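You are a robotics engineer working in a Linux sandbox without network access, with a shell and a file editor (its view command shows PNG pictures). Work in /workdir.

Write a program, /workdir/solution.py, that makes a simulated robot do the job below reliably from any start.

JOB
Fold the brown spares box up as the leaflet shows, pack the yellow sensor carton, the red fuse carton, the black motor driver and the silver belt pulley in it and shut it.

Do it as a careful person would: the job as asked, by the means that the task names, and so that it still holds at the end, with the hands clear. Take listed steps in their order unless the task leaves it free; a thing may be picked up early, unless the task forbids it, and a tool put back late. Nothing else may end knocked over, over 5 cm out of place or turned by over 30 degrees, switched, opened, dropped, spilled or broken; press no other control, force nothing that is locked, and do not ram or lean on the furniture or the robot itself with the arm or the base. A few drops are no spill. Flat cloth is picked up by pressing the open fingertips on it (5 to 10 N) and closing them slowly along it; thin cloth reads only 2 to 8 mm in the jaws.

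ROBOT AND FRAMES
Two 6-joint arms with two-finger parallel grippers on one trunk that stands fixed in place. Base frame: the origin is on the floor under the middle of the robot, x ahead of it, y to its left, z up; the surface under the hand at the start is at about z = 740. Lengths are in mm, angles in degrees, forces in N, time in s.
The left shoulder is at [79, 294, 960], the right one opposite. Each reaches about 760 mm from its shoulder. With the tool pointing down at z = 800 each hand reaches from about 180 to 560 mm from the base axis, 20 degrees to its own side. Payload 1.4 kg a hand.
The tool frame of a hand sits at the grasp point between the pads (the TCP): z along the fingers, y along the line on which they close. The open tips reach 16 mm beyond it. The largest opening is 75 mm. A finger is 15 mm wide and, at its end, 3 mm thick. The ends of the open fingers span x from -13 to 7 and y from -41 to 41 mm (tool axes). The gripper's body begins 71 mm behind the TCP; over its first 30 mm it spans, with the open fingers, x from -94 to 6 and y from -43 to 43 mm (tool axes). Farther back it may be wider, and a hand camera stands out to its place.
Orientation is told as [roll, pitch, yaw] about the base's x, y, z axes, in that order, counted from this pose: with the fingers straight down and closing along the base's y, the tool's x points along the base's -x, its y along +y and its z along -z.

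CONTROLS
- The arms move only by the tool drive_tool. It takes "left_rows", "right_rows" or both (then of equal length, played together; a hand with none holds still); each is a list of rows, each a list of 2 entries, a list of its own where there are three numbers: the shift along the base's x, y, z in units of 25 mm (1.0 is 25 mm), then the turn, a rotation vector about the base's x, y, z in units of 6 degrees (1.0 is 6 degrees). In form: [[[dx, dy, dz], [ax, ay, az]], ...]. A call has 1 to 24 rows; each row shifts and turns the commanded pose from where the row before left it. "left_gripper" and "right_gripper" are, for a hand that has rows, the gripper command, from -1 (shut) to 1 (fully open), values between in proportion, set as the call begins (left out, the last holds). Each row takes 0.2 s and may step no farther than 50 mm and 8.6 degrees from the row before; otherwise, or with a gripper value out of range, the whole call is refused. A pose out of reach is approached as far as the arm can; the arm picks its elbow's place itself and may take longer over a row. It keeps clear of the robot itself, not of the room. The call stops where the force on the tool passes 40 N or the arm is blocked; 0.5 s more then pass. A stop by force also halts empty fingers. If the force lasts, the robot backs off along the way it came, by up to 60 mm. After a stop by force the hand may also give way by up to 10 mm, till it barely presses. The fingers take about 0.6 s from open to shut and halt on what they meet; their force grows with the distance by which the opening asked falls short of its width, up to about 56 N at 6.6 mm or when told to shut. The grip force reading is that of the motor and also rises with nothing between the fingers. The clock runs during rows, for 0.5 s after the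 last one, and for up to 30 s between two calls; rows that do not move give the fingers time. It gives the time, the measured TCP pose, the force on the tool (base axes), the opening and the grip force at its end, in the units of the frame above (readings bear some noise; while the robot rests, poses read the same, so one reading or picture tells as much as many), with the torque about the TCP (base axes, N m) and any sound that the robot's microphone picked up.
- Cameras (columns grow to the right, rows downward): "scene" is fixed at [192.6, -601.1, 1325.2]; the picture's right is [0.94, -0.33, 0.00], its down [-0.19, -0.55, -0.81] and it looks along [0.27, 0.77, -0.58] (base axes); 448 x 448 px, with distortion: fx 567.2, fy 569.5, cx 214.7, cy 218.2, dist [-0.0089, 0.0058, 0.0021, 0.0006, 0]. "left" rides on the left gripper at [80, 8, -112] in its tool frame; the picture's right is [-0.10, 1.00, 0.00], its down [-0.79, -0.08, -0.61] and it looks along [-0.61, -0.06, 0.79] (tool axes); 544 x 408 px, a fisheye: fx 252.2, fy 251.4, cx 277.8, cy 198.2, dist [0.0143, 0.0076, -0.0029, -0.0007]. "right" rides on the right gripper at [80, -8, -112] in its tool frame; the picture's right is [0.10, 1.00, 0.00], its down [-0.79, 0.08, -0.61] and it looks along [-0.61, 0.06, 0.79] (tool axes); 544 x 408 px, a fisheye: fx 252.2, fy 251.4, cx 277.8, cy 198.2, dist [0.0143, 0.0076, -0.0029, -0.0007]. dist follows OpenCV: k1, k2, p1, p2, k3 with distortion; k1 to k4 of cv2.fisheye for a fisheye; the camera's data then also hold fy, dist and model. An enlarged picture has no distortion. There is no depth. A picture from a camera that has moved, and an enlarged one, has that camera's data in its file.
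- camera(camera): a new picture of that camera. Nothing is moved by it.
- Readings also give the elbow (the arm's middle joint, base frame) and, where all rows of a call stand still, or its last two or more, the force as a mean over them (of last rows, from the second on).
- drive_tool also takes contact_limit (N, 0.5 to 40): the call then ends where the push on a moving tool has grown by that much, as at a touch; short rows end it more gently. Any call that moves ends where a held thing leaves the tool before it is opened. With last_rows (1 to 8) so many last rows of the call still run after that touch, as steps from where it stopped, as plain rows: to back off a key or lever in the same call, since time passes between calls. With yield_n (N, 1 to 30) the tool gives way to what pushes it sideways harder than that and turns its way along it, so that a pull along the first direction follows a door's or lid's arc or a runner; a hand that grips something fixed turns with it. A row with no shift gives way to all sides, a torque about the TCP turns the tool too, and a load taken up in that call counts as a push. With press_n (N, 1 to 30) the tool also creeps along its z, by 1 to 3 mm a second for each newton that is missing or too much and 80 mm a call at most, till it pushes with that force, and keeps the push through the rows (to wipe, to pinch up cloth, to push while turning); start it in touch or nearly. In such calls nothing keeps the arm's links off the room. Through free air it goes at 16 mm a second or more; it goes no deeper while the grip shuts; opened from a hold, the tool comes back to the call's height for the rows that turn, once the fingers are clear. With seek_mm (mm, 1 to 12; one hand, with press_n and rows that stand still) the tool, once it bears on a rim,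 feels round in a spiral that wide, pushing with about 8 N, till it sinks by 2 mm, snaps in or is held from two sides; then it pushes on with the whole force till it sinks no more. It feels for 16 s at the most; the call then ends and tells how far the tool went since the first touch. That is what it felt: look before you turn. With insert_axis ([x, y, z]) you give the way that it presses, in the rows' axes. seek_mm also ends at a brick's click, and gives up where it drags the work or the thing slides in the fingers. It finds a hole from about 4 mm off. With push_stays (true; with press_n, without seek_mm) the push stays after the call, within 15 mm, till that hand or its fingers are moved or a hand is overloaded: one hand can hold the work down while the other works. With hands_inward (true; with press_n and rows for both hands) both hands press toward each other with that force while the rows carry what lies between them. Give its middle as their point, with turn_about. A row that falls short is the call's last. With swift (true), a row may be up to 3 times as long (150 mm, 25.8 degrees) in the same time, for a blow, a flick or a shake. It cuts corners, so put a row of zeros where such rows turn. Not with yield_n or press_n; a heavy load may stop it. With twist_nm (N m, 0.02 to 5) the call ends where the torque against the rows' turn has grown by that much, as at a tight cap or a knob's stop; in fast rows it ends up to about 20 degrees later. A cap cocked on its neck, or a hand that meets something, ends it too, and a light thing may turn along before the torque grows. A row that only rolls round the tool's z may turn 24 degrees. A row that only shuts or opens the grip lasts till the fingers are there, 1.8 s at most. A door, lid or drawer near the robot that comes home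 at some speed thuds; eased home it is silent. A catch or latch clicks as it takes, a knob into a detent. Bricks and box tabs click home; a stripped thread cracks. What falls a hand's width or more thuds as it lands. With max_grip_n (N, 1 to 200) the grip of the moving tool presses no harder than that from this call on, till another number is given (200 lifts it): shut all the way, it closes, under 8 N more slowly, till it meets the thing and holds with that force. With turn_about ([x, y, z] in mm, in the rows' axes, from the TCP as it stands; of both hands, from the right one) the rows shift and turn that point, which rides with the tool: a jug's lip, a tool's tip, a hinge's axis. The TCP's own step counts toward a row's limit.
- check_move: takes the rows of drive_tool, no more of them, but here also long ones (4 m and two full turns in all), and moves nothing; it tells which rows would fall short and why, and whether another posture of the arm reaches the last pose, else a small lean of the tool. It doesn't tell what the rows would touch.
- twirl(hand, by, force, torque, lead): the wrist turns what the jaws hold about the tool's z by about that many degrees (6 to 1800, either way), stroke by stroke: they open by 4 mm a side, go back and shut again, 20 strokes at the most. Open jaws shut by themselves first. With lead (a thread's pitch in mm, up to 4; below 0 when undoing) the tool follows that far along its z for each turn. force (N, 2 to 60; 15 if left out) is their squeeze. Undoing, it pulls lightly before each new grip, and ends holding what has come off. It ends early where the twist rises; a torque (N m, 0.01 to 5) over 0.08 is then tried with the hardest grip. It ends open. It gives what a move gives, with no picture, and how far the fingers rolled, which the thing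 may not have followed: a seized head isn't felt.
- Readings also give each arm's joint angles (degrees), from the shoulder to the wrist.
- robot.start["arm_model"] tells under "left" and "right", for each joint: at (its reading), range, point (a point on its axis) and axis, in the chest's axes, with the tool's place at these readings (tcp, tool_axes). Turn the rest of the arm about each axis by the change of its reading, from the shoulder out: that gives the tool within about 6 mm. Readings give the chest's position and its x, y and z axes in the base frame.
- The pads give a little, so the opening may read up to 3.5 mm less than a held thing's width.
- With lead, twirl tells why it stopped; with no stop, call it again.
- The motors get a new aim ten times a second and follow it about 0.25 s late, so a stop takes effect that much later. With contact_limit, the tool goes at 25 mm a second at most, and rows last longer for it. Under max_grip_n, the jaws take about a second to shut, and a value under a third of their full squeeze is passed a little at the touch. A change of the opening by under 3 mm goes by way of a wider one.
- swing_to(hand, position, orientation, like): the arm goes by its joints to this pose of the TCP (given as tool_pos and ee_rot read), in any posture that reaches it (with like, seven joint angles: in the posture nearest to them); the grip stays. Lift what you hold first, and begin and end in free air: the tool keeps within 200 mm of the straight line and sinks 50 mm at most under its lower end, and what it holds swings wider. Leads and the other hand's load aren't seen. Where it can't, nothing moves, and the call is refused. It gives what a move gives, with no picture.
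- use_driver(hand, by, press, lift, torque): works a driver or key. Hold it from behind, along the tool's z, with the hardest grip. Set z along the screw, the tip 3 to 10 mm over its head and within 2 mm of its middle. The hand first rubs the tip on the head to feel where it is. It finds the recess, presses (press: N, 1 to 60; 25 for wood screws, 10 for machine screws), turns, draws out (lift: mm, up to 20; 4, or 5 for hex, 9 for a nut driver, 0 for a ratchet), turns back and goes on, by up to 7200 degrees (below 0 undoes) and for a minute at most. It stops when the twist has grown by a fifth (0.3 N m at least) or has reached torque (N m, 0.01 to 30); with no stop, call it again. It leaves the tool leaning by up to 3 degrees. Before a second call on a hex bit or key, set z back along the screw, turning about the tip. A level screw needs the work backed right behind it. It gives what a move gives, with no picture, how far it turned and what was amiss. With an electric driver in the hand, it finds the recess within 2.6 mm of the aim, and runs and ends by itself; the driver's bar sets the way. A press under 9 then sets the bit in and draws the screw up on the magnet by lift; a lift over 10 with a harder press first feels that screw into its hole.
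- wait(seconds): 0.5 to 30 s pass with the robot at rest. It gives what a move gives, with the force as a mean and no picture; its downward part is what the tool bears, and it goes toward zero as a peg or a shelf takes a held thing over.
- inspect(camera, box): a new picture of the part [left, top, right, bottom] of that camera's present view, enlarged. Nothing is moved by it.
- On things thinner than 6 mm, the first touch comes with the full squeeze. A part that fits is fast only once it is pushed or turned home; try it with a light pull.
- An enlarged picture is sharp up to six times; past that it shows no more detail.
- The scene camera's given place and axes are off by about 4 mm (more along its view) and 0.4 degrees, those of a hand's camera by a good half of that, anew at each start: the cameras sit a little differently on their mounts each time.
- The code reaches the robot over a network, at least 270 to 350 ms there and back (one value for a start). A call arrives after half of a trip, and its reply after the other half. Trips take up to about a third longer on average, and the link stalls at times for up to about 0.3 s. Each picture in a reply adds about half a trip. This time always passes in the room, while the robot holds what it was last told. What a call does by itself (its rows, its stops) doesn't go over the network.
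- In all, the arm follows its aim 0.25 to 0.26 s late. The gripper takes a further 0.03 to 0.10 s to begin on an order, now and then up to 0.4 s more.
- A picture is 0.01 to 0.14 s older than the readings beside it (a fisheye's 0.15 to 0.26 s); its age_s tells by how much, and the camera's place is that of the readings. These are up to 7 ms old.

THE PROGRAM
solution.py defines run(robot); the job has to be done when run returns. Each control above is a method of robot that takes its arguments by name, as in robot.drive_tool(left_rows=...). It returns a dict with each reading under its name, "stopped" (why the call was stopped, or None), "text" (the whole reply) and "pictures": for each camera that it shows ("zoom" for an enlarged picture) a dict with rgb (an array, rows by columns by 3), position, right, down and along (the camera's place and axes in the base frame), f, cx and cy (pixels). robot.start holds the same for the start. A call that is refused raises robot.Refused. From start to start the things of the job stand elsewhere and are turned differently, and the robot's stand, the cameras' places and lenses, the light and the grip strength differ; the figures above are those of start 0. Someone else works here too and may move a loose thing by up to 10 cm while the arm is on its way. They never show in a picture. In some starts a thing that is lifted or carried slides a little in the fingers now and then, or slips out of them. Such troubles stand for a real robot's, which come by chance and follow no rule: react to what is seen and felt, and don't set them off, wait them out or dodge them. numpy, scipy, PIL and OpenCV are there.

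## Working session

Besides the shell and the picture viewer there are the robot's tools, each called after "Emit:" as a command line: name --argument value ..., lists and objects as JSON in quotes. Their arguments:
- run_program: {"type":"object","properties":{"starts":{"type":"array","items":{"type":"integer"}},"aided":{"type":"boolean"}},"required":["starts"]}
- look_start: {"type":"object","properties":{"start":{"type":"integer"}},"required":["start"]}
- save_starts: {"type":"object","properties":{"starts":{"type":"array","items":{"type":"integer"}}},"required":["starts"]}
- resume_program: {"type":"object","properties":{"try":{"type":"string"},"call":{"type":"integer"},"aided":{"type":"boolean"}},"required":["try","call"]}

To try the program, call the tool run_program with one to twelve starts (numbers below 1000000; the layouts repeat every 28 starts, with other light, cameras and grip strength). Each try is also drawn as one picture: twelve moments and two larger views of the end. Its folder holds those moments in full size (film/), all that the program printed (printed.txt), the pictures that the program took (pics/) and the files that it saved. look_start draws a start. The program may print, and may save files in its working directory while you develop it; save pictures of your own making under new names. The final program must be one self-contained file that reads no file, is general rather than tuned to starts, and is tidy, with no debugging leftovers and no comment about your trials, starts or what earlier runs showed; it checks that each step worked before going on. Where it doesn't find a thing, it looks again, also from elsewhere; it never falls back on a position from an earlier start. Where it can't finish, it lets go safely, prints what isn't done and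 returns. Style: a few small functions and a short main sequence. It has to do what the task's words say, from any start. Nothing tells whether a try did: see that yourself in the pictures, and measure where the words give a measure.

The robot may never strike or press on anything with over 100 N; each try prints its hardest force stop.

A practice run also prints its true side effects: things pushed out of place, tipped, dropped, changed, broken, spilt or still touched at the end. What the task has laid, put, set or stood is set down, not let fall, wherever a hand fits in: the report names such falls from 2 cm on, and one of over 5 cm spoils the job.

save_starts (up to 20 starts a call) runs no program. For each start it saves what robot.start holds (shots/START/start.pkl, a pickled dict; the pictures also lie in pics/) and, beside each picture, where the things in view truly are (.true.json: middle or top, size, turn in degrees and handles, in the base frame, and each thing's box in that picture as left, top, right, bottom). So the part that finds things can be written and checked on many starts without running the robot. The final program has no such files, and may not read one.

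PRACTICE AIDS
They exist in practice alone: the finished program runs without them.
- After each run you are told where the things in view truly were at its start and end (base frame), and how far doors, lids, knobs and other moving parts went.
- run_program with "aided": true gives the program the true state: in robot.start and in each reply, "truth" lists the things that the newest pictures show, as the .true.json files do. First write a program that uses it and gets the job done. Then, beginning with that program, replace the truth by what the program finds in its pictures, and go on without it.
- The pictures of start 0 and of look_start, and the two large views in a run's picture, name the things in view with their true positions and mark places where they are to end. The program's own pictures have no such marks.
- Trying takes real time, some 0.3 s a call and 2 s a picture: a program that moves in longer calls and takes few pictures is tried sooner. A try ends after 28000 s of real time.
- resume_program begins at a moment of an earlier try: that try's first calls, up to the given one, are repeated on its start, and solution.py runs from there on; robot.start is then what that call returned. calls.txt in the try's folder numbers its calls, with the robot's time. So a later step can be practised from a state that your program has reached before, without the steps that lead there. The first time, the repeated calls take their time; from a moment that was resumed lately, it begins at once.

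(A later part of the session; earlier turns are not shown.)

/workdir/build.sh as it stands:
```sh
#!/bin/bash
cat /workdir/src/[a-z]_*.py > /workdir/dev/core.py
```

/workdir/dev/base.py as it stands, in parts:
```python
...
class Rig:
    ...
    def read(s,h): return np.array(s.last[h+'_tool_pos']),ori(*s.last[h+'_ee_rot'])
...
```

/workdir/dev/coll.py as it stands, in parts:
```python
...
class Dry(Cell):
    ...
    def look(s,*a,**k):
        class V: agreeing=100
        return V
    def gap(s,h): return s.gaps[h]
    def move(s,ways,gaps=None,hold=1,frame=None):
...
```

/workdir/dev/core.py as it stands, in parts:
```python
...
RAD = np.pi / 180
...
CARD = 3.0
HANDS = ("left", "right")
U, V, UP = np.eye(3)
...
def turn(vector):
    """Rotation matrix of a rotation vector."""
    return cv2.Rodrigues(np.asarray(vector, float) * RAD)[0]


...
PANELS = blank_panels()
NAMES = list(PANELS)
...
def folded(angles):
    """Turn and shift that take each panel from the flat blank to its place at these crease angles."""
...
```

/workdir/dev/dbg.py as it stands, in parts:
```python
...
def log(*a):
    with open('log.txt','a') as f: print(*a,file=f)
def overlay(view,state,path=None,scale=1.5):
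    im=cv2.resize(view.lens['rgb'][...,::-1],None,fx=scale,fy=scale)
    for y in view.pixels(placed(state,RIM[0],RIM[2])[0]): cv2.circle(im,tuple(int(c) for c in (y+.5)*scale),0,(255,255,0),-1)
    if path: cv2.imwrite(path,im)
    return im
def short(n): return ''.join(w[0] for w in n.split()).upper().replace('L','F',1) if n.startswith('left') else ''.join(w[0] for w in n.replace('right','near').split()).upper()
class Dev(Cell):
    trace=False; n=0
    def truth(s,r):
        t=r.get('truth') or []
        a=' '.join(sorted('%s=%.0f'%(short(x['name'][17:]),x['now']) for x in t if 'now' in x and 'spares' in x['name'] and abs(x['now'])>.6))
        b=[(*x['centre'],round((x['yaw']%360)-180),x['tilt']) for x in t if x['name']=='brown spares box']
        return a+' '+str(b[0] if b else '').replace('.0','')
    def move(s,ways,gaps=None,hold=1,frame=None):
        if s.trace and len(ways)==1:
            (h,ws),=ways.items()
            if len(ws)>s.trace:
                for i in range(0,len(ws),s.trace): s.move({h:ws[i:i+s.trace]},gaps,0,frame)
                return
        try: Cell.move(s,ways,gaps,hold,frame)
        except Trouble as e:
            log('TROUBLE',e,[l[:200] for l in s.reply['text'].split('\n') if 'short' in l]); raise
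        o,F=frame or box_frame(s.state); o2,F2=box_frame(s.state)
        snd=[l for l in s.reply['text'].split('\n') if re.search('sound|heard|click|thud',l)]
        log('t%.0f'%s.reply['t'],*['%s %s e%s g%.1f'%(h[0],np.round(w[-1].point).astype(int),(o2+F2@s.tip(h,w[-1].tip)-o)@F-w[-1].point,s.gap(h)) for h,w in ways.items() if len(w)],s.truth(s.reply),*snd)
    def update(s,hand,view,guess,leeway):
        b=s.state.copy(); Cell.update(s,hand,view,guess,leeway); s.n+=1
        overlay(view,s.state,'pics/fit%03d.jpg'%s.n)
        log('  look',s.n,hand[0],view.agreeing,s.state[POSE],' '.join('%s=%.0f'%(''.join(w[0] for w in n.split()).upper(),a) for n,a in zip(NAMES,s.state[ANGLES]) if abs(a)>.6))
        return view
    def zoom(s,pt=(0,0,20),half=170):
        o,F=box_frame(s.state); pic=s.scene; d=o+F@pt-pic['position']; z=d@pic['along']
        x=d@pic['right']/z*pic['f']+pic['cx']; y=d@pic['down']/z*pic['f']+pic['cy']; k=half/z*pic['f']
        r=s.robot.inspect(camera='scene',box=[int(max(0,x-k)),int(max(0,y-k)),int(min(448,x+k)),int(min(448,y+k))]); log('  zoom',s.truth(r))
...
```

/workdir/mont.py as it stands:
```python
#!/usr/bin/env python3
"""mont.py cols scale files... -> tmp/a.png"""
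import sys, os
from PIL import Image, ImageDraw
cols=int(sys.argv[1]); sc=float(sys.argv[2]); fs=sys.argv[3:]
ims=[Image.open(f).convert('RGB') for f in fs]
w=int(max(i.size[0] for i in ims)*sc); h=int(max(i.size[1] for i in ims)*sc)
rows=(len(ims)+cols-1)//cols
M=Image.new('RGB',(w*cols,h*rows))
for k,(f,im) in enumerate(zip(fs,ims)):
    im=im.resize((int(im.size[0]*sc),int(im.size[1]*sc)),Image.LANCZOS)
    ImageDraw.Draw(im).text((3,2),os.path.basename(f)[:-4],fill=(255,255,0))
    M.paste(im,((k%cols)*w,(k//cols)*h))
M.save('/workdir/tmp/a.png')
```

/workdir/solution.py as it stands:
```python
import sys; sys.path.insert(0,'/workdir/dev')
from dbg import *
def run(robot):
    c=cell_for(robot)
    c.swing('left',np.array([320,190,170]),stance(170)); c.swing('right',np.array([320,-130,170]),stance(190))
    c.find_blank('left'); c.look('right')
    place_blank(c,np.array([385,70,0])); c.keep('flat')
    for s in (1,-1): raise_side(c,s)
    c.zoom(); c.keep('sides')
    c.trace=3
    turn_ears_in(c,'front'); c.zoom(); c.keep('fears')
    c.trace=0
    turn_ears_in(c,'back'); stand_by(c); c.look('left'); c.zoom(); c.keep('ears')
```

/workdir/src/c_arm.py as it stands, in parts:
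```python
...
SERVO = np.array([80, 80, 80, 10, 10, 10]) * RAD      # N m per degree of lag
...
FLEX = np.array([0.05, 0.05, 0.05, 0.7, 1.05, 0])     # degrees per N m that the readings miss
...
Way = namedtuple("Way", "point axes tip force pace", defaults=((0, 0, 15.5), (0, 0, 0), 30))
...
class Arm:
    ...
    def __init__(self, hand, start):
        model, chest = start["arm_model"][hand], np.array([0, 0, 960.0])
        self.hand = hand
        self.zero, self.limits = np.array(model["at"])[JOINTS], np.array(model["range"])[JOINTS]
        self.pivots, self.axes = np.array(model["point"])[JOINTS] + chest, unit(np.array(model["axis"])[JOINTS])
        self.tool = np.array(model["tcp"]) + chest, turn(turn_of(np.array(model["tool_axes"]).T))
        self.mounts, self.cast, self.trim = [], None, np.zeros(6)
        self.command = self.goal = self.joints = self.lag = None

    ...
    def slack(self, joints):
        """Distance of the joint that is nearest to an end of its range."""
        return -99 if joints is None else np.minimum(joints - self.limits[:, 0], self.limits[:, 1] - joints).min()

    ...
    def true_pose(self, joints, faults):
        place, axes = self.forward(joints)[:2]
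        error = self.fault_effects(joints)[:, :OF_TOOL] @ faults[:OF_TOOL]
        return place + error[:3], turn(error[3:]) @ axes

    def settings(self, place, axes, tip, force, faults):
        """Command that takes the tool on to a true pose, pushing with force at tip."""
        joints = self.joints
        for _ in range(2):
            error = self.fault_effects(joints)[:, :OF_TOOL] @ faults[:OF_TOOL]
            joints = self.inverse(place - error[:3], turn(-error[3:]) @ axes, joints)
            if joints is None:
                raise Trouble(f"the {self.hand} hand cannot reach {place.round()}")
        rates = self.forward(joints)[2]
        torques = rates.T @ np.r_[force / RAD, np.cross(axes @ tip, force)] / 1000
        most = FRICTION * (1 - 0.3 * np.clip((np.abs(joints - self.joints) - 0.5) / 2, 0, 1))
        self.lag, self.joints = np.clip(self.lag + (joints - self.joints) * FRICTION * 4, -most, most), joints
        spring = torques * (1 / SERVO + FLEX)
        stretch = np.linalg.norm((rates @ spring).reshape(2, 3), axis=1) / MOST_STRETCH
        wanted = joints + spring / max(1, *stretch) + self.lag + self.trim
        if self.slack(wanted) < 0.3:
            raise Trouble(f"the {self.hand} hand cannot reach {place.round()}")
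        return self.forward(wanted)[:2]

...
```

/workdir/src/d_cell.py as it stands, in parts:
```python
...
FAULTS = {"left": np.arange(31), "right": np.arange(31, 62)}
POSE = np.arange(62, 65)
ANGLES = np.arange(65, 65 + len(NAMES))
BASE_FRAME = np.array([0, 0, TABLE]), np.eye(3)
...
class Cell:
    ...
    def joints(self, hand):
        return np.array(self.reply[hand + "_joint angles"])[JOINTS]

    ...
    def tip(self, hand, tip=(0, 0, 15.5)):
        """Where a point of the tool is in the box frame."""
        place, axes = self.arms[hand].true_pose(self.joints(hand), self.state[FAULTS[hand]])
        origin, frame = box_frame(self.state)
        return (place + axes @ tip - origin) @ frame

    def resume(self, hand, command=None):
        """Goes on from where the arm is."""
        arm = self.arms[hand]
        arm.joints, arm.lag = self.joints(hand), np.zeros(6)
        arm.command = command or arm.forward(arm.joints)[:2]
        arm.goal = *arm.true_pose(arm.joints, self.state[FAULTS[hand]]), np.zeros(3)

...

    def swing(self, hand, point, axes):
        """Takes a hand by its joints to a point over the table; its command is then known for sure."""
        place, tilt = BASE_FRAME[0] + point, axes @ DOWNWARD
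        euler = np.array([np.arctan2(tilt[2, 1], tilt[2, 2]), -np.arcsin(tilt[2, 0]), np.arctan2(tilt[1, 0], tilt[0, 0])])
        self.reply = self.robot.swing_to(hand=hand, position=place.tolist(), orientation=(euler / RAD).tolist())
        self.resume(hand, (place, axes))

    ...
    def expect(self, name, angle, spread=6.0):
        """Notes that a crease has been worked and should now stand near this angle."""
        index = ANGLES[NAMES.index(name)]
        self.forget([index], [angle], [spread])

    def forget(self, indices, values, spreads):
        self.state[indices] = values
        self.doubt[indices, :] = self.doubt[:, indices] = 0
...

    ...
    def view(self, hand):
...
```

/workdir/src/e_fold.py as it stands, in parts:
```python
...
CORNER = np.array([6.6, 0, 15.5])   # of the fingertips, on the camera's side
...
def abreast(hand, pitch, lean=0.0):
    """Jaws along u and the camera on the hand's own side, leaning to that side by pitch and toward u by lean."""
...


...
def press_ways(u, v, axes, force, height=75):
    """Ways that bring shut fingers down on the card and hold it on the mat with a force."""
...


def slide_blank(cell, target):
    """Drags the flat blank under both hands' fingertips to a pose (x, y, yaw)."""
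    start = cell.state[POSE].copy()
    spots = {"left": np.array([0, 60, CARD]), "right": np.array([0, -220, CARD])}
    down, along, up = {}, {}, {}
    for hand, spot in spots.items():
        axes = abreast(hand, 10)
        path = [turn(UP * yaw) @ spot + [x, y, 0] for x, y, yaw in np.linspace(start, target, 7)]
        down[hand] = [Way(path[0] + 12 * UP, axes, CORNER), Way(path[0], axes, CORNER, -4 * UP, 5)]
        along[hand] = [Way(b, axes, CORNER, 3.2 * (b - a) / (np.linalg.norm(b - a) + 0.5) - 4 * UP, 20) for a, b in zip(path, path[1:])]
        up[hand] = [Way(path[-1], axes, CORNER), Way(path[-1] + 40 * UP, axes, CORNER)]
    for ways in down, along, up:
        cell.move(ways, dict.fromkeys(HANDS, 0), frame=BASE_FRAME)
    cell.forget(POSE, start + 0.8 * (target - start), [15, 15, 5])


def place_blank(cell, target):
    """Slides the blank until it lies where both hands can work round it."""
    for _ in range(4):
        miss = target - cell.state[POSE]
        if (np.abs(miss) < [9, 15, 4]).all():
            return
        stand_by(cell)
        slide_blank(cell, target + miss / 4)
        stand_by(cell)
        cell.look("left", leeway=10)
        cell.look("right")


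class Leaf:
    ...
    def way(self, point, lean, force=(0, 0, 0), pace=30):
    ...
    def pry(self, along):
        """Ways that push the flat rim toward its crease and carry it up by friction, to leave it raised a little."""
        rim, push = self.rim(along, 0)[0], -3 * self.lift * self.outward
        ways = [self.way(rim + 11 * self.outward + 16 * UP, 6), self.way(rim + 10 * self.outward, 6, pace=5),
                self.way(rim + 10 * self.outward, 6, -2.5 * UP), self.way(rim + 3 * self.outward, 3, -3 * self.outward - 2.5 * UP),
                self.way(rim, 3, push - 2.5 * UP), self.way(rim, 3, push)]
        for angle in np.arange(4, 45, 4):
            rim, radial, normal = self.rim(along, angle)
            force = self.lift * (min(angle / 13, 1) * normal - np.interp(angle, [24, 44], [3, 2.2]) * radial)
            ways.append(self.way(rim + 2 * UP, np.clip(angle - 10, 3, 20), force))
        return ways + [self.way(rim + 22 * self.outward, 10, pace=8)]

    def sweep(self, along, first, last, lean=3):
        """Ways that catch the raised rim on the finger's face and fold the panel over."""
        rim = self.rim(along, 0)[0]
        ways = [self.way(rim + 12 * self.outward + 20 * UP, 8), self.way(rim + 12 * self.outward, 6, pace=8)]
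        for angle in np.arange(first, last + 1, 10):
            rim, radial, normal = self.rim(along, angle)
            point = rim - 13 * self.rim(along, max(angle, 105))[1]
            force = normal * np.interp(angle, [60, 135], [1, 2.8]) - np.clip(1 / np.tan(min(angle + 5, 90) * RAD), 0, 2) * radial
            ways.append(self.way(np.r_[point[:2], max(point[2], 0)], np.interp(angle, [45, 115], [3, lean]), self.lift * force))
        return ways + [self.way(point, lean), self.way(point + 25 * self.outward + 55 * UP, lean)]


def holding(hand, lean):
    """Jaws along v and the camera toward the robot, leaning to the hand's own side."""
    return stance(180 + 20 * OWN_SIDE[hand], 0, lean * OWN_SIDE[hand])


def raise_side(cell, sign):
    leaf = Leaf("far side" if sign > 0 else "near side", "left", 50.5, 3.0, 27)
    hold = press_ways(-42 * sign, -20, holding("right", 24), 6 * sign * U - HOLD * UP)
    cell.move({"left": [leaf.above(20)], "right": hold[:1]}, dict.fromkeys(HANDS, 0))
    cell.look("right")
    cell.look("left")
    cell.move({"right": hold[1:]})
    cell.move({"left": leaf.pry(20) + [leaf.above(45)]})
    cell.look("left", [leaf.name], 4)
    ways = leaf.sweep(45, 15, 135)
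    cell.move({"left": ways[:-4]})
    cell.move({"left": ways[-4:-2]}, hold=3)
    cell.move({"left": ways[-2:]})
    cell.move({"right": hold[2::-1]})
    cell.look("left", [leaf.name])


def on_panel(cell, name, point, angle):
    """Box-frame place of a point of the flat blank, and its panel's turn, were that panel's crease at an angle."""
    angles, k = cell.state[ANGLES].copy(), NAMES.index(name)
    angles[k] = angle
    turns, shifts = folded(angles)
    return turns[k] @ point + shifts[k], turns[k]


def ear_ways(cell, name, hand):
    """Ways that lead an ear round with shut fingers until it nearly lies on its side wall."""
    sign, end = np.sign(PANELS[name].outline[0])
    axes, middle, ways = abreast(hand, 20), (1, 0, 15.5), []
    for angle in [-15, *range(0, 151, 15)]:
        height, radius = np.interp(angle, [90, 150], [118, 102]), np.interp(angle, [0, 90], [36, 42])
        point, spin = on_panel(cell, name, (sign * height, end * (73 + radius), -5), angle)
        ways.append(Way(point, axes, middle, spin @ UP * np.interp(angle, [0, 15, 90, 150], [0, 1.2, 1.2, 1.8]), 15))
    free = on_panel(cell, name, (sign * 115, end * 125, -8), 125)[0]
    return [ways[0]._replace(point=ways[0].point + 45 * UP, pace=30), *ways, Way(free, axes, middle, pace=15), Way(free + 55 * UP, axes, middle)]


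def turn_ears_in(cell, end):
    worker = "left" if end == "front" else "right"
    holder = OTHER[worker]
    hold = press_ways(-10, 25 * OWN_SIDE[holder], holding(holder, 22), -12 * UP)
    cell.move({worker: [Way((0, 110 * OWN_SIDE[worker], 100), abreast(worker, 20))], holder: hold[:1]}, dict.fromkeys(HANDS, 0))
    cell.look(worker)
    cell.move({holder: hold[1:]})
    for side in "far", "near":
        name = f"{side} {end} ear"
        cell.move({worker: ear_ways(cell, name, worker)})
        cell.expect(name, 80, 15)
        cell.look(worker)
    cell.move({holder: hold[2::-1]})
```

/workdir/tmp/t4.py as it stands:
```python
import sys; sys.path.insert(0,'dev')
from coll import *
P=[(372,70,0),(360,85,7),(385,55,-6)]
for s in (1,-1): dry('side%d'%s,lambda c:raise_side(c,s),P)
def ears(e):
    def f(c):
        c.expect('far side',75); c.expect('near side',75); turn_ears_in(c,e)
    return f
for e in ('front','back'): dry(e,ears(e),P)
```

Emit:
run_program --starts '[10]' --aided true

```text
start 10: the program ran to its end; ended at 175 s after 87 calls; force stops 0; side effects: none; picture: runs/034_start10/film.png
truly, at the start (base frame, mm): brown spares box middle [367.0, 24.0, 741.0], turned 157.0 degrees; yellow sensor carton middle [565.0, 170.0, 750.0], turned 21.0 degrees; brown spares box inside top [367.0, 22.0, 743.0], turned 157.0 degrees; red fuse carton middle [617.0, 71.0, 750.0], turned 158.0 degrees; black motor driver middle [631.0, -19.0, 749.0], turned -92.0 degrees; silver belt pulley middle [624.0, -140.0, 750.0], turned -59.0 degrees; yellow plug middle [303.0, -431.0, 746.0], turned -90.0 degrees; yellow plug middle [303.0, -471.0, 746.0], turned -90.0 degrees; yellow plug middle [303.0, -391.0, 746.0], turned -90.0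 degrees; yellow plug middle [303.0, -511.0, 746.0], turned -90.0 degrees; brown spares box right front ear middle [307.0, 161.0, 741.0], turned to -0.0 degrees (shut 90.0, open 0.0); brown spares box right side middle [267.0, 67.0, 741.0], turned to -0.0 degrees (shut 90.0, open 0.0); yellow lead middle [460.0, -432.0, 743.0]; yellow lead middle [460.0, -472.0, 743.0]; brown spares box front wall middle [408.0, 118.0, 741.0], turned to -0.0 degrees (shut 90.0, open 0.0); brown spares box wall top middle [419.0, 144.0, 741.0], turned to -0.0 degrees (shut 90.0, open 0.0)
truly, at the end (base frame, mm): brown spares box middle [377.0, 75.0, 741.0], turned 164.0 degrees; yellow sensor carton middle [570.0, 173.0, 750.0], turned 17.0 degrees; brown spares box inside top [377.0, 74.0, 743.0], turned 164.0 degrees; red fuse carton middle [617.0, 71.0, 750.0], turned 158.0 degrees; black motor driver middle [631.0, -19.0, 749.0], turned -92.0 degrees; silver belt pulley middle [624.0, -140.0, 750.0], turned -59.0 degrees; brown spares box inner wall middle [422.0, 228.0, 742.0], turned to 0.1 degrees (shut 90.0, open 0.0); brown spares box wall top middle [414.0, 201.0, 742.0], turned to 0.0 degrees (shut 90.0, open 0.0); brown spares box right front ear middle [331.0, 184.0, 775.0], turned to 53.1 degrees (shut 90.0, open 0.0); brown spares box lid middle [321.0, -116.0, 742.0], turned to -0.0 degrees (shut 90.0, open 0.0); brown spares box front wall middle [406.0, 173.0, 742.0], turned to 0.0 degrees (shut 90.0, open 0.0); brown spares box left front ear middle [492.0, 148.0, 766.0], turned to -0.7 degrees (shut 90.0, open 0.0); brown spares box back wall middle [348.0, -23.0, 742.0], turned to 0.0 degrees (shut 90.0, open 0.0); brown spares box left back ear middle [433.0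, -47.0, 767.0], turned to 1.4 degrees (shut 90.0, open 0.0); brown spares box right back ear middle [257.0, 5.0, 765.0], turned to 2.3 degrees (shut 90.0, open 0.0); brown spares box left lid wing middle [415.0, -147.0, 742.0], turned to 0.1 degrees (shut 90.0, open 0.0)
truly, parts that move: brown spares box right front ear turns from 90 (shut) to 0 (open) degrees: -0 at the start, -0 to 102.4 on the way, 53.1 at the end; brown spares box right side turns from 90 (shut) to 0 (open) degrees: -0 at the start, -0 to 92 on the way, 62.2 at the end; brown spares box front wall turns from 90 (shut) to 0 (open) degrees: -0 at the start, -0 to 0.9 on the way, 0 at the end; brown spares box wall top turns from 90 (shut) to 0 (open) degrees: -0 at the start, -0 to -0 on the way, 0 at the end; brown spares box inner wall turns from 90 (shut) to 0 (open) degrees: -0 at the start, -0 to 0.1 on the way, 0.1 at the end; brown spares box left front ear turns from 90 (shut) to 0 (open) degrees: -0 at the start, -17.6 to 10.7 on the way, -0.7 at the end; brown spares box lid turns from 90 (shut) to 0 (open) degrees: -0 at the start, -0.2 to 0.1 on the way, -0 at the end; brown spares box back wall turns from 90 (shut) to 0 (open) degrees: -0 at the start, -0.1 to 0.2 on the way, 0 at the end
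```

```bash
cd /workdir && ./lg
```

```text
/workdir/runs/034_start10
 look 1 l 235 [358.8 24.2 -22.7] 
 look 2 r 209 [361.2 22.2 -22.8] 
t11 l [0 150 120] e[-3.1 0. 1.] g75.0 r [0 -160 120] e[-0.5 -0.1 0.2] g75.2 (367, 24, 741, -23, 0)
t13 l [385 77 3] e[-7.9 5. -4.1] g0.0 r [276 -181 3] e[-9.2 -4.3 -1.7] g0.0 (367, 24, 741, -23, 0)
t17 l [385 142 3] e[-10.1 11.4 -3.3] g0.0 r [413 -137 3] e[21.5 12.5 -0.2] g0.0 (372, 83, 742, -18, 0)
t19 l [385 142 43] e[0.2 2.1 -1.] g0.0 r [413 -137 43] e[1.8 1.9 -1.6] g0.0 (372, 83, 742, -18, 0)
t21 l [0 150 120] e[-2.6 2.1 -2.7] g74.7 r [0 -160 120] e[-2.7 -0.5 -4.7] g74.7 (372, 83, 742, -18, 0)
 look 3 l 206 [367. 80.6 -16.1] 
 look 4 r 151 [366.8 82.5 -17.9] 
t24 l [0 150 120] e[-2.9 -0.4 0.3] g74.7 r [0 -160 120] e[-0.6 -1.6 -1.1] g74.7 (372, 83, 742, -18, 0)
t26 l [385 140 3] e[-10. 2.3 -4.] g0.0 r [299 -127 3] e[-6. -4. -2.2] g0.0 (372, 83, 741, -18, 0)
t29 l [385 127 3] e[-5.9 -8.6 -3.7] g0.0 r [407 -152 3] e[24.4 1.5 1.9] g0.0 (377, 70, 741, -17, 0)
t31 l [385 127 43] e[-0.1 -3.6 -1.5] g0.0 r [407 -152 43] e[2.1 -2. -2.9] g0.0 (377, 70, 741, -17, 0)
t33 l [0 150 120] e[-1.5 1.1 -1.6] g74.8 r [0 -160 120] e[-1. -1.3 -1.] g74.5 (377, 70, 741, -17, 0)
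 look 5 l 204 [371.5 70.7 -16.2] 
 look 6 r 147 [371.7 70.6 -17.] 
t36 l [0 150 120] e[-1.8 -0.4 0.4] g74.8 r [0 -160 120] e[0.5 0.4 -1.1] g74.5 (377, 70, 741, -17, 0)
t38 l [389 128 3] e[-8.4 3.6 -4.] g0.0 r [307 -140 3] e[-7.3 -2.9 -2.3] g0.0 (377, 70, 742, -17, 0)
t41 l [384 130 3] e[-8. 2. -3.5] g0.0 r [405 -150 3] e[24.2 4.2 1.3] g0.0 (375, 71, 742, -17, 0)
t43 l [384 130 43] e[0.6 -0.7 -0.] g0.0 r [405 -150 43] e[4.6 -0.3 -0.1] g0.0 (375, 71, 741, -16, 0)
t45 l [0 150 120] e[-0.1 0. -3.2] g74.7 r [0 -160 120] e[0.2 -1.6 -0.7] g74.5 (375, 71, 741, -16, 0)
 look 7 l 199 [371.4 71.7 -15.1] 
 look 8 r 145 [371. 72. -15.6] 
t48 l [0 150 120] e[-1.5 -0.1 1.1] g74.7 r [0 -160 120] e[1.9 0.2 -0.2] g74.5 (375, 71, 741, -16, 0)
t51 l [387 130 3] e[-9.5 2.4 -4.7] g0.1 r [312 -140 3] e[-5.8 -3.1 -2.5] g0.0 (375, 71, 741, -16, 0)
t53 l [384 129 3] e[-7.5 1.5 -3.9] g0.1 r [404 -150 3] e[23.4 3.8 1.5] g0.0 (376, 72, 742, -16, 0)
t55 l [384 129 43] e[1.1 -0.9 0.3] g0.1 r [404 -150 43] e[4.5 -0.7 1.2] g0.0 (376, 72, 742, -16, 0)
t57 l [0 150 120] e[-2.7 0.5 -1.2] g74.9 r [0 -160 120] e[0.4 -0.4 -0.1] g74.7 (376, 72, 742, -16, 0)
 look 9 l 198 [372. 72.6 -14.1] 
 look 10 r 144 [372.2 72.5 -14.4] 
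KEEP flat call 32
t63 l [146 20 70] e[0.1 -1.9 4.9] g0.0 r [-42 -20 75] e[-0.7 -1.5 -1.3] g0.2 (376, 72, 742, -16, 0)
 look 11 r 205 [370.3 72. -14.2] 
 look 12 l 96 [368.1 72.9 -14.7] 
t68 r [-42 -20 3] e[2. -10.1 -8.9] g0.2 (376, 72, 741, -16, 0)
t76 l [146 45 70] e[2.8 2.8 5.6] g0.0 FS=17 (375, 73, 741, -15, 0)
 look 13 l 91 [367.7 72.4 -13.6] FS=17
t81 l [70 45 36] e[-24.5 -0. -4.8] g0.0 FBE=-5 FFE=-5 FS=138 (375, 73, 741, -15, 0)
t83 l [59 45 29] e[-17.4 0.1 -2.2] g0.0 FBE=-18 FFE=-18 FS=143 (375, 73, 741, -15, 0)
t86 l [84 45 84] e[-0.4 -3.7 0.1] g0.0 FBE=-6 FFE=-5 FS=79 (375, 73, 741, -15, 0)
t88 r [-42 -20 75] e[3.3 4.2 4.] g0.2 FBE=-6 FFE=-5 FS=79 (375, 73, 741, -15, 0)
 look 14 l 94 [367.7 72.7 -13.6] FS=80
t92 l [-146 20 70] e[1.2 2.2 -1.6] g0.0 r [42 -20 75] e[3.5 0.1 4.5] g0.2 FBE=-6 FFE=-5 FS=79 (375, 73, 741, -15, 0)
 look 15 r 125 [367.5 73.2 -13.8] FS=81
 look 16 l 133 [366.7 74.5 -13.8] FS=80
t96 r [42 -20 3] e[-5.7 -6.6 -7.7] g0.2 FBE=-6 FFE=-5 FS=76 (375, 73, 741, -15, 0)
t104 l [-146 45 70] e[0. -0.3 -0.1] g0.0 FBE=-6 FFE=-5 FS=76 NS=10 (377, 74, 741, -16, 0)
 look 17 l 120 [368.9 77. -14.6] FS=80 NS=20
t110 l [-70 45 36] e[50.7 -0.9 10.] g0.0 FBE=-6 FFE=-5 FS=76 NS=65 (377, 74, 741, -16, 0)
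t112 l [-59 45 29] e[47.9 1.4 4.6] g0.0 FBE=-6 FFE=-5 FS=76 NS=62 (377, 74, 741, -16, 0)
t114 l [-84 45 84] e[0.1 3.4 -0.6] g0.0 FBE=-6 FFE=-5 FS=76 NS=62 (377, 74, 741, -16, 0)
t117 r [42 -20 75] e[3.2 3.4 0.2] g0.2 FBE=-5 FFE=-5 FS=76 NS=62 (377, 75, 741, -16, 0)
 look 18 l 129 [369.1 76.6 -14.9] FS=80 NS=64
 zoom FBE=-5 FFE=-5 FS=76 NS=62 (377, 75, 741, -16, 0)
KEEP sides call 57
t120 l [0 110 100] e[0.4 -3.5 3.5] g0.0 r [-10 -25 75] e[-1.4 2.1 -4.6] g0.2 FBE=-5 FFE=-5 FS=76 NS=62 (377, 75, 741, -16, 0)
 look 19 l 121 [370. 77. -14.7] FS=80 NS=64
t123 r [-10 -25 3] e[-3.1 -1.2 -3.3] g0.2 FBE=-5 FFE=-5 FS=76 NS=62 (377, 75, 741, -16, 0)
t124 r [-10 -25 3] e[-3.9 -3. -4.8] g0.2 FBE=-5 FFE=-5 FS=76 NS=62 (377, 75, 741, -16, 0)
t126 l [96 109 34] e[15.4 -1.6 6.4] g0.0 FBE=-5 FFE=-6 FS=62 NS=62 (377, 75, 741, -16, 0)
t128 l [67 105 39] e[6. -1.2 8.3] g0.0 FBE=-5 FFE=11 FS=96 NS=62 (377, 75, 741, -16, 0)
t129 l [49 80 42] e[3.9 -5.8 1.5] g0.0 FBE=-5 FFE=-1 FS=80 NS=62 (377, 75, 741, -16, 0)
t131 l [54 48 29] e[11.1 -6.5 5.] g0.0 FBE=-5 FFE=-1 FS=79 NS=62 (377, 75, 741, -16, 0)
t133 l [42 51 95] e[4.3 0.2 -0.8] g0.0 FBE=-5 FFE=-1 FS=79 NS=62 (377, 75, 741, -16, 0)
 look 20 l 89 [372.2 75.7 -14.8] FS=80 FFE=80 NS=64
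t136 l [-105 109 29] e[-4.6 -1. -0.5] g0.0 FBE=-5 FFE=-1 FS=79 NFE=5 NS=65 (377, 75, 741, -16, 0)
t138 l [-78 105 42] e[-3.2 -0.8 -0.5] g0.0 FBE=-5 FFE=-1 FS=79 NFE=19 NS=88 (377, 75, 741, -16, 0)
t139 l [-61 80 50] e[-3.7 0.1 0.9] g0.0 FBE=-5 FFE=-1 FS=79 NFE=63 NS=88 (377, 75, 741, -16, 0)
t141 l [-63 48 36] e[4.2 10.2 11.4] g0.0 FBE=-5 FFE=-1 FS=79 NFE=102 NS=92 (377, 75, 741, -16, 0)
t143 l [-55 51 105] e[9.2 1.7 1.6] g0.0 FBE=-5 FFE=-1 FS=79 NFE=53 NS=62 (377, 75, 741, -16, 0)
 look 21 l 93 [373.9 74.8 -14.8] FS=80 FFE=80 NS=64 NFE=83
t146 r [-10 -25 75] e[1.3 4.3 2.5] g0.2 FBE=-5 FFE=-1 FS=79 NFE=53 NS=62 (378, 74, 742, -16, 0)
 zoom FBE=-5 FFE=-1 FS=79 NFE=53 NS=62 (378, 74, 742, -16, 0)
KEEP fears call 75
t150 r [0 -110 100] e[0.9 0.9 -2.1] g0.2 l [-10 25 75] e[-3.1 -1.6 1.5] g0.0 FBE=-5 FFE=-1 FS=79 NFE=53 NS=62 (378, 74, 742, -16, 0)
 look 22 r 88 [371.3 74.4 -15.1] FS=80 FFE=91 NS=64 NFE=77
t154 l [-10 25 3] e[-7.8 1.7 -4.3] g0.0 FBE=-5 FFE=-1 FS=79 NFE=53 NS=62 (378, 74, 741, -16, 0)
t159 r [42 -51 95] e[4.2 -1.6 -1.4] g0.2 FBE=1 FFE=-1 FS=79 FW=1 NFE=53 NS=62 (377, 75, 741, -16, 0)
 look 23 r 67 [370.9 75.7 -15.2] FS=80 FFE=93 FBE=80 NS=64 NFE=63
t167 r [-55 -51 105] e[-1. -0.9 -2.9] g0.2 FBE=1 FFE=-1 FS=79 NBE=2 NFE=53 NS=62 (377, 75, 741, -16, 0)
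 look 24 r 72 [372. 75.7 -15.4] FS=80 FFE=92 FBE=80 NS=64 NFE=62 NBE=80
t170 l [-10 25 75] e[-0.6 0.2 -1.1] g0.0 FBE=1 FFE=-1 FS=79 NBE=2 NFE=53 NS=62 (377, 75, 741, -16, 0)
t174 l [0 150 120] e[-6. -2.6 -1.2] g74.6 r [0 -160 120] e[1.7 -0.9 0.9] g74.8 FBE=1 FFE=-1 NBE=2 NFE=53 (377, 75, 741, -16, 0)
 look 25 l 117 [371.2 76.4 -14.9] FS=80 FFE=92 FBE=80 NS=64 NFE=63 NBE=80
 zoom FBE=1 FFE=-1 NBE=2 NFE=53 (377, 75, 741, -16, 0)
KEEP ears call 87
000_left 000_right 000_scene 003_left 004_right 013_left 014_right 022_left 023_right 031_left 032_right 040_left 041_right 044_right 045_left 050_left 057_left 059_right 060_left 066_left 073_left 074_zoom 076_left 086_left 093_left 095_zoom 098_right 102_right 105_right 109_left 110_zoom 
```

```bash
cd /workdir && python3 - <<'E'
s=open('src/c_arm.py').read()
s=s.replace('''        wanted = joints + spring / max(1, *stretch) + self.lag + self.trim
        if self.slack(wanted) < 0.3:''','''        self.spring = spring / max(1, *stretch)
        wanted = joints + self.spring + self.lag + self.trim
        if self.slack(wanted) < 0.3:''').replace("self.command = self.goal = self.joints = self.lag = None","self.command = self.goal = self.joints = self.lag = self.spring = None")
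s=s.replace('''    def settings(self''','''    def bent(self, joints):
        """Joint readings less the bending that a push brings about."""
        if not self.spring.any():
            return joints
        return joints - (self.joints + self.spring - joints) * FLEX / (1 / SERVO + FLEX) / (1 - FLEX / (1 / SERVO + FLEX)) * 1

    def settings(self''').replace("(self.joints + self.spring - joints) * FLEX / (1 / SERVO + FLEX) / (1 - FLEX / (1 / SERVO + FLEX)) * 1","(self.joints + self.spring - joints) * SERVO * FLEX").replace('''        if not self.spring.any():
            return joints
        return joints - (self.joints + self.spring - joints) * SERVO * FLEX''','''        return joints - (self.joints + self.spring - joints) * SERVO * FLEX * self.spring.any()''')
open('src/c_arm.py','w').write(s)
s=open('src/d_cell.py').read()
s=s.replace('''        place, axes = self.arms[hand].true_pose(self.joints(hand), self.state[FAULTS[hand]])
''','''        arm = self.arms[hand]
        place, axes = arm.true_pose(arm.bent(self.joints(hand)), self.state[FAULTS[hand]])
''').replace("arm.joints, arm.lag = self.joints(hand), np.zeros(6)","arm.joints, arm.lag, arm.spring = self.joints(hand), np.zeros(6), np.zeros(6)")
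s=s.replace('''    def swing(self''','''    def miss(self, hand, way):
        return way.point - self.tip(hand, way.tip)

    def insist(self, hand, way, direction, rounds=3):
        """Pushes on along a direction until the hand has got to a way's point."""
        aim = way.point
        for _ in range(rounds):
            short = self.miss(hand, way) @ direction
            if short < 2:
                break
            aim = aim + direction * min(short + 1, 12)
            self.move({hand: [way._replace(point=aim)]})

    def swing(self''')
open('src/d_cell.py','w').write(s)

s=open('src/e_fold.py').read()
a=s.index('def slide_blank'); b=s.index('def place_blank')
s=s[:a]+'''def slide_blank(cell, target):
    """Drags the flat blank by its two ends, under the fingertips, to a pose (x, y, yaw)."""
    start = cell.state[POSE].copy()
    spots = {"left": [(0, 160), (60, 160), (110, 100)], "right": [(0, -290), (50, -285), (100, -220)]}
    down, along, up = {}, {}, {}
    for hand in HANDS:
        paths = [[turn(UP * yaw) @ [*spot, CARD] + [x, y, 0] for x, y, yaw in np.linspace(start, target, 7)] for spot in spots[hand]]
        path, axes = max(paths, key=lambda p: min(p[0][0], 240)), abreast(hand, 10)
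        down[hand] = press_ways(*path[0][:2], axes, -7 * UP)
        along[hand] = [Way(b, axes, CORNER, 4.2 * (b - a) / (np.linalg.norm(b - a) + 0.5) - 7 * UP, 20) for a, b in zip(path, path[1:])]
        up[hand] = [Way(path[-1], axes, CORNER, -7 * UP), Way(path[-1], axes, CORNER), Way(path[-1] + 40 * UP, axes, CORNER)]
    for ways in down, along, up:
        cell.move(ways, dict.fromkeys(HANDS, 0), frame=BASE_FRAME)
    cell.forget(POSE, target, [15, 15, 5])


'''+s[b:].replace("target + miss / 4","target")
a=s.index('        return ways + [self.way(rim + 22'); b=s.index('def holding')
s=s[:a]+'''        return ways

    def sweep(self, along, first, last, depth):
        """Ways that catch the raised rim that far up the finger's face and fold the panel from one angle to another."""
        ways = []
        for angle in np.linspace(first, last, 9):
            rim, radial, normal = self.rim(along, angle)
            point = rim - depth * self.rim(along, max(angle, 105))[1]
            lever = np.interp(angle, [95, 110], [1, self.length / (self.length - depth)])
            force = normal * lever - np.clip(1 / np.tan(min(angle + 5, 90) * RAD), 0, 2) * radial
            ways.append(self.way(np.r_[point[:2], max(point[2], 0)], 4, self.lift * force * np.interp(angle - first, [0, 15], [0.3, 1])))
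        start = ways[0].point + (self.length * (1 - np.cos(first * RAD)) / 2 + 12) * self.outward
        return [self.way(start + 22 * UP, 6), self.way(start, 6, pace=8), *ways]

    def let_go(self, way, out, up):
        """Ways that ease off the push and leave the panel outward and upward."""
        return [self.way(way.point + out * self.outward + up * UP, 6, pace=20)]

    def fold_up(self, cell, pry_at, sweep_at, last):
        """Pries the flat panel off the mat, then folds it in two strokes to the last angle."""
        hand, depth = self.hand, min(0.36 * self.length, 20)
        ways = self.pry(pry_at)
        cell.move({hand: ways})
        cell.move({hand: self.let_go(ways[-1], 26, 0)})
        ways = self.sweep(sweep_at, 12, 80, 9)
        cell.move({hand: ways})
        cell.move({hand: self.let_go(ways[-1], 0.8 * self.length + 10, -10)})
        ways = self.sweep(sweep_at, 38, last, depth)
        cell.move({hand: ways})
        cell.insist(hand, ways[-1], self.rim(sweep_at, last)[2])
        cell.move({hand: self.let_go(ways[-1], 0.7 * self.length, 25) + self.let_go(ways[-1], 0.7 * self.length, 65)})


'''+s[b:]
a=s.index('    cell.move({"left": leaf.pry(20) +'); b=s.index('    cell.move({"right": hold[2::-1]})')
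s=s[:a]+'    leaf.fold_up(cell, 20, 42, 136)\n'+s[b:]
a=s.index('    axes, middle, ways = abreast(hand, 20)'); b=s.index('def turn_ears_in')
s=s[:a]+'''    side, tip, ways = PANELS[name].parent, (-2, 0, 15.5), []
    for angle in range(0, 151, 15):
        lean = np.interp(angle, [80, 125], [90, cell.angle(side) - 7])
        point, spin = on_panel(cell, name, (sign * 102, end * 114, -3), {name: angle, side: lean})
        axes = abreast(hand, 34, sign * np.interp(angle, [0, 90, 150], [8, 0, -4]))
        ways.append(Way(point, axes, tip, spin @ UP * np.interp(angle, [0, 15], [0.6, 1.2]), 15))
    outside = ways[0]._replace(point=np.array([sign * 116, end * 114, 18]), force=(0, 0, 0))
    return [outside._replace(point=outside.point + 55 * UP, pace=30), outside, *ways], spin @ UP


'''+s[b:]
s=s.replace('''def on_panel(cell, name, point, angle):
    """Box-frame place of a point of the flat blank, and its panel's turn, were that panel's crease at an angle."""
    angles, k = cell.state[ANGLES].copy(), NAMES.index(name)
    angles[k] = angle
    turns, shifts = folded(angles)
''','''def on_panel(cell, name, point, angles):
    """Box-frame place of a point of a panel, and the panel's turn, were some creases at other angles."""
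    turns, shifts = folded([angles.get(crease, cell.angle(crease)) for crease in NAMES])
    k = NAMES.index(name)
''').replace('''        cell.move({worker: ear_ways(cell, name, worker)})
        cell.expect(name, 80, 15)
        cell.look(worker)
''','''        ways, push = ear_ways(cell, name, worker)
        cell.move({worker: ways})
        cell.insist(worker, ways[-1], push)
        free = ways[-3]._replace(force=(0, 0, 0))
        cell.move({worker: [free, free._replace(point=free.point + 70 * UP, pace=25)]})
        cell.look(worker, [name])
''').replace("abreast(worker, 20))], holder","abreast(worker, 25))], holder")
open('src/e_fold.py','w').write(s)

s=open('dev/dbg.py').read()
a=s.index('    def truth(s,r)'); b=s.index('    def move(s,ways')
s=s[:a]+'''    def truth(s,r):
        t=r.get('truth') or []; last=s.__dict__.setdefault('last',{}); out=[]
        for x in t:
            if 'now' in x and 'spares' in x['name']:
                k=short(x['name'][17:])
                if abs(x['now']-last.get(k,0))>1.9: last[k]=x['now']; out.append('%s=%.0f'%(k,x['now']))
            elif x['name']=='brown spares box':
                p=np.array([*x['centre'],(x['yaw']%360)-180,x['tilt']])
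                if np.abs(p-last.get('pose',0)).max()>1.9: last['pose']=p; out.append(I(p))
        return ' '.join(out)
'''+s[b:]
s=s.replace("def overlay(","def I(v): return '('+','.join('%d'%round(x) for x in v)+')'\ndef overlay(",1)
s=s.replace("'%s %s e%s g%.1f'%(h[0],np.round(w[-1].point).astype(int),(o2+F2@s.tip(h,w[-1].tip)-o)@F-w[-1].point,s.gap(h))","'%s%se%s%s'%(h[0],I(w[-1].point),I((o2+F2@s.tip(h,w[-1].tip)-o)@F-w[-1].point),' g%.0f'%s.gap(h) if 1<s.gap(h)<74 else '')")
a=s.index("        log('  look'"); b=s.index('        return view')
s=s[:a]+'''        log(' L%d'%s.n,hand[0],view.agreeing,I(s.state[POSE]),*['%s=%.0f'%(short(n),a) for n,a,o in zip(NAMES,s.state[ANGLES],s.__dict__.setdefault('seen',np.zeros(len(NAMES)))) if abs(a-o)>1.9]); s.seen=s.state[ANGLES].copy()
'''+s[b:]
s=s.replace("def short(n): return ''.join(w[0] for w in n.split()).upper().replace('L','F',1) if n.startswith('left') else ''.join(w[0] for w in n.replace('right','near').split()).upper()","def short(n): return ''.join(w[0] for w in n.replace('right','near').replace('left','far').replace('lid wing','g').replace('wing','g').replace('lid flap','flap').split()).upper()")
open('dev/dbg.py','w').write(s)
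E
cat > lg <<'E'
#!/bin/bash
d=$(ls -d /workdir/runs/* | tail -1); echo $d; sed 's/  */ /g; s/ *$//' $d/log.txt | tail -n ${1:-1000} | tr '\n' '|'; echo; ls $d/pics 2>/dev/null | grep zoom.png | sed 's/.png//' | tr '\n' ' '
E
./build.sh; python3 tmp/t4.py 2>&1 | tail -5; grep -n "def miss" -A3 dev/coll.py
```

```text
side1                   25@2(7,19)  49@1 38 |  26@2(16,19)  45@1 40 |  22@2(7,19)  57@1 28
side-1                  13@2(6,13)  28@4 26 |  13@2(6,13)   8@4 22 |  13@2(6,13)  45@2 32
front                   33@5(7,19)  38@7 13 |  35@10(6,13)   9@7  5 |  31@5(7,19)  61@7 14
back                    35@10(13,6)  38@7 27 |  35@10(13,6)  39@7 21 |  35@10(13,6)  37@7 26
```

```bash
cd /workdir && sed -i 's/    def gap(s,h): return s.gaps\[h\]/    def gap(s,h): return s.gaps[h]\n    def miss(s,h,w): return np.zeros(3)/' dev/coll.py && sed -i 's/press_ways(-42 \* sign, -20, holding("right", 24)/press_ways(-44 * sign, -23, holding("right", 25)/' src/e_fold.py && ./build.sh && sed -i '/c.trace=/d' solution.py
```

```text
(no output)
```

Emit:
run_program --starts '[10]' --aided true

```text
start 10: the program ran to its end; ended at 161 s after 71 calls; force stops 0; side effects: none; picture: runs/035_start10/film.png
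truly, at the start (base frame, mm): brown spares box middle [367.0, 24.0, 741.0], turned 157.0 degrees; yellow sensor carton middle [565.0, 170.0, 750.0], turned 21.0 degrees; brown spares box inside top [367.0, 22.0, 743.0], turned 157.0 degrees; red fuse carton middle [617.0, 71.0, 750.0], turned 158.0 degrees; black motor driver middle [631.0, -19.0, 749.0], turned -92.0 degrees; silver belt pulley middle [624.0, -140.0, 750.0], turned -59.0 degrees; yellow plug middle [303.0, -431.0, 746.0], turned -90.0 degrees; yellow plug middle [303.0, -471.0, 746.0], turned -90.0 degrees; yellow plug middle [303.0, -391.0, 746.0], turned -90.0 degrees; yellow plug middle [303.0, -511.0, 746.0], turned -90.0 degrees; brown spares box right front ear middle [307.0, 161.0, 741.0], turned to -0.0 degrees (shut 90.0, open 0.0); brown spares box right side middle [267.0, 67.0, 741.0], turned to -0.0 degrees (shut 90.0, open 0.0); yellow lead middle [460.0, -432.0, 743.0]; yellow lead middle [460.0, -472.0, 743.0]; brown spares box front wall middle [408.0, 118.0, 741.0], turned to -0.0 degrees (shut 90.0, open 0.0); brown spares box wall top middle [419.0, 144.0, 741.0], turned to -0.0 degrees (shut 90.0, open 0.0)
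truly, at the end (base frame, mm): brown spares box middle [393.0, 70.0, 742.0], turned 175.0 degrees; yellow sensor carton middle [565.0, 170.0, 750.0], turned 21.0 degrees; brown spares box inside top [393.0, 68.0, 743.0], turned 175.0 degrees; red fuse carton middle [617.0, 71.0, 750.0], turned 158.0 degrees; black motor driver middle [631.0, -19.0, 749.0], turned -92.0 degrees; silver belt pulley middle [624.0, -140.0, 750.0], turned -59.0 degrees; brown spares box inner wall middle [406.0, 229.0, 742.0], turned to 0.0 degrees (shut 90.0, open 0.0); brown spares box wall top middle [404.0, 200.0, 742.0], turned to -0.0 degrees (shut 90.0, open 0.0); brown spares box lid middle [376.0, -129.0, 741.0], turned to 0.0 degrees (shut 90.0, open 0.0); brown spares box left front ear middle [466.0, 145.0, 775.0], turned to 73.3 degrees (shut 90.0, open 0.0); brown spares box front wall middle [402.0, 172.0, 742.0], turned to 0.0 degrees (shut 90.0, open 0.0); brown spares box left back ear middle [453.0, -16.0, 775.0], turned to 74.7 degrees (shut 90.0, open 0.0); brown spares box back wall middle [384.0, -32.0, 742.0], turned to -0.0 degrees (shut 90.0, open 0.0); brown spares box left lid wing middle [475.0, -140.0, 742.0], turned to 0.1 degrees (shut 90.0, open 0.0); brown spares box right lid wing middle [277.0, -124.0, 742.0], turned to 0.1 degrees (shut 90.0, open 0.0); brown spares box right front ear middle [293.0, 181.0, 742.0], turned to 0.2 degrees (shut 90.0, open 0.0)
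truly, parts that move: brown spares box right front ear turns from 90 (shut) to 0 (open) degrees: -0 at the start, -0 to 0.2 on the way, 0.2 at the end; brown spares box right side turns from 90 (shut) to 0 (open) degrees: -0 at the start, -0 to 0.1 on the way, 0.1 at the end; brown spares box front wall turns from 90 (shut) to 0 (open) degrees: -0 at the start, -0 to -0 on the way, 0 at the end; brown spares box wall top turns from 90 (shut) to 0 (open) degrees: -0 at the start, -0.1 to -0 on the way, -0 at the end; brown spares box inner wall turns from 90 (shut) to 0 (open) degrees: -0 at the start, -0 to 0.1 on the way, 0 at the end; brown spares box left front ear turns from 90 (shut) to 0 (open) degrees: -0 at the start, -1 to 148.4 on the way, 73.3 at the end; brown spares box lid turns from 90 (shut) to 0 (open) degrees: -0 at the start, -0.2 to -0 on the way, 0 at the end; brown spares box back wall turns from 90 (shut) to 0 (open) degrees: -0 at the start, -0 to 0.2 on the way, -0 at the end
```

```bash
cd /workdir && ./lg
```

```text
/workdir/runs/035_start10
 L1 l 235 (359,24,-23)| L2 r 207 (361,22,-23)|t11 l(0,150,120)e(-3,1,1) r(0,-160,120)e(0,-1,0) (367,24,741,-23,0)|t14 l(423,169,3)e(-6,2,-4) r(248,-245,3)e(-6,-2,-1)|t18 l(385,230,3)e(-21,10,-3) r(385,-220,3)e(29,13,-2) (357,78,742,-9,0)|t20 l(385,230,43)e(2,1,-1) r(385,-220,43)e(3,4,0)|t23 l(0,150,120)e(-3,0,-2) r(0,-160,120)e(-1,1,-1)| L3 l 176 (354,74,-8)| L4 r 140 (355,76,-10)|t25 l(0,150,120)e(-2,0,0) r(0,-160,120)e(0,0,1)|t29 l(383,233,3)e(-6,2,-5) r(304,-210,3)e(-5,-2,-1)|t31 l(385,230,3)e(-2,-6,-5) r(385,-220,3)e(27,3,-2) (385,69,742,-1,0)|t34 l(385,230,43)e(-1,-2,-1) r(385,-220,43)e(3,-1,-1) (383,69,741,-2,0)|t36 l(0,150,120)e(-2,-2,-1) r(0,-160,120)e(0,-1,1)| L5 l 223 (378,67,-2)| L6 r 217 (379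,68,-3)|KEEP flat call 18|t42 l(146,20,70)e(5,0,5) r(-44,-23,75)e(-1,-3,-4)| L7 r 236 (378,67,-2)| L8 l 173 (375,68,-2)|t46 r(-44,-23,3)e(-5,-1,0)|t53 l(121,20,38)e(-70,14,-32) (381,70,741,-1,0) FS=13|t55 l(147,20,38)e(0,1,4)|t59 l(97,42,42)e(6,1,-3) FS=70|t61 l(147,42,32)e(0,1,3) FS=33|t65 l(62,42,25)e(-2,1,-2) FS=135|t67 l(97,42,90)e(-1,1,-5) FS=70|t70 r(-44,-23,75)e(2,3,1)| L9 l 130 (375,68,-1) FS=72|t73 l(-146,20,70)e(0,3,0) r(44,-23,75)e(1,-4,2)| L10 r 153 (375,69,-1)| L11 l 193 (374,71,-1)|t78 r(44,-23,3)e(-3,0,-2)|t85 l(-121,20,38)e(62,-11,2)|t87 l(-147,20,38)e(-2,1,-1)|t91 l(-97,42,42)e(27,-7,6)|t92 l(-147,42,32)e(-2,0,-1)|t96 l(-62,42,25)e(26,-4,1)|t98 l(-97,42,90)e(1,-1,-1)|t101 r(44,-23,75)e(2,2,2)| L12 l 173 (374,71,-1)| zoom|KEEP sides call 45|t104 l(0,110,100)e(-1,-2,-1) r(-10,-25,75)e(-2,2,-5)| L13 l 214 (373,74,-1)|t108 r(-10,-25,3)e(-3,1,-1)|t113 l(70,40,28)e(4,-1,4) FFE=148 FS=60|t115 l(56,57,102)e(2,0,-3) FFE=77| L14 l 116 (374,74,0) FFE=27|t123 l(-105,40,23)e(-2,-2,1)|t125 l(-100,57,110)e(2,-2,1)| L15 l 145 (375,74,0) NFE=2|t128 r(-10,-25,75)e(4,3,-1)| zoom|KEEP fears call 57|t133 r(0,-110,100)e(0,0,-2) l(-10,25,75)e(0,1,2)| L16 r 144 (374,72,-1)|t136 l(-10,25,3)e(-3,1,-1) (390,70,741,-3,0) FFE=74 FS=70|t141 r(70,-40,28)e(1,1,3) FBE=146|t143 r(56,-57,103)e(-1,1,-2) FBE=75| L17 r 147 (384,71,-2) FBE=24|t151 r(-105,-40,23)e(1,0,0)|t153 r(-100,-57,110)e(1,1,1)| L18 r 125 (383,71,-3) NBE=6|t156 l(-10,25,75)e(-1,1,3) (393,70,742,-5,0)|t160 l(0,150,120)e(-2,0,0) r(0,-160,120)e(-2,0,1)| L19 l 181 (386,72,-4) NBE=1| zoom|KEEP ears call 71|
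060_zoom 075_zoom 093_zoom 
```

```bash
cd /workdir && ./mont.py 2 0.85 runs/035_start10/pics/fit0{11,14,17,19}.jpg
```

```text
(no output)
```

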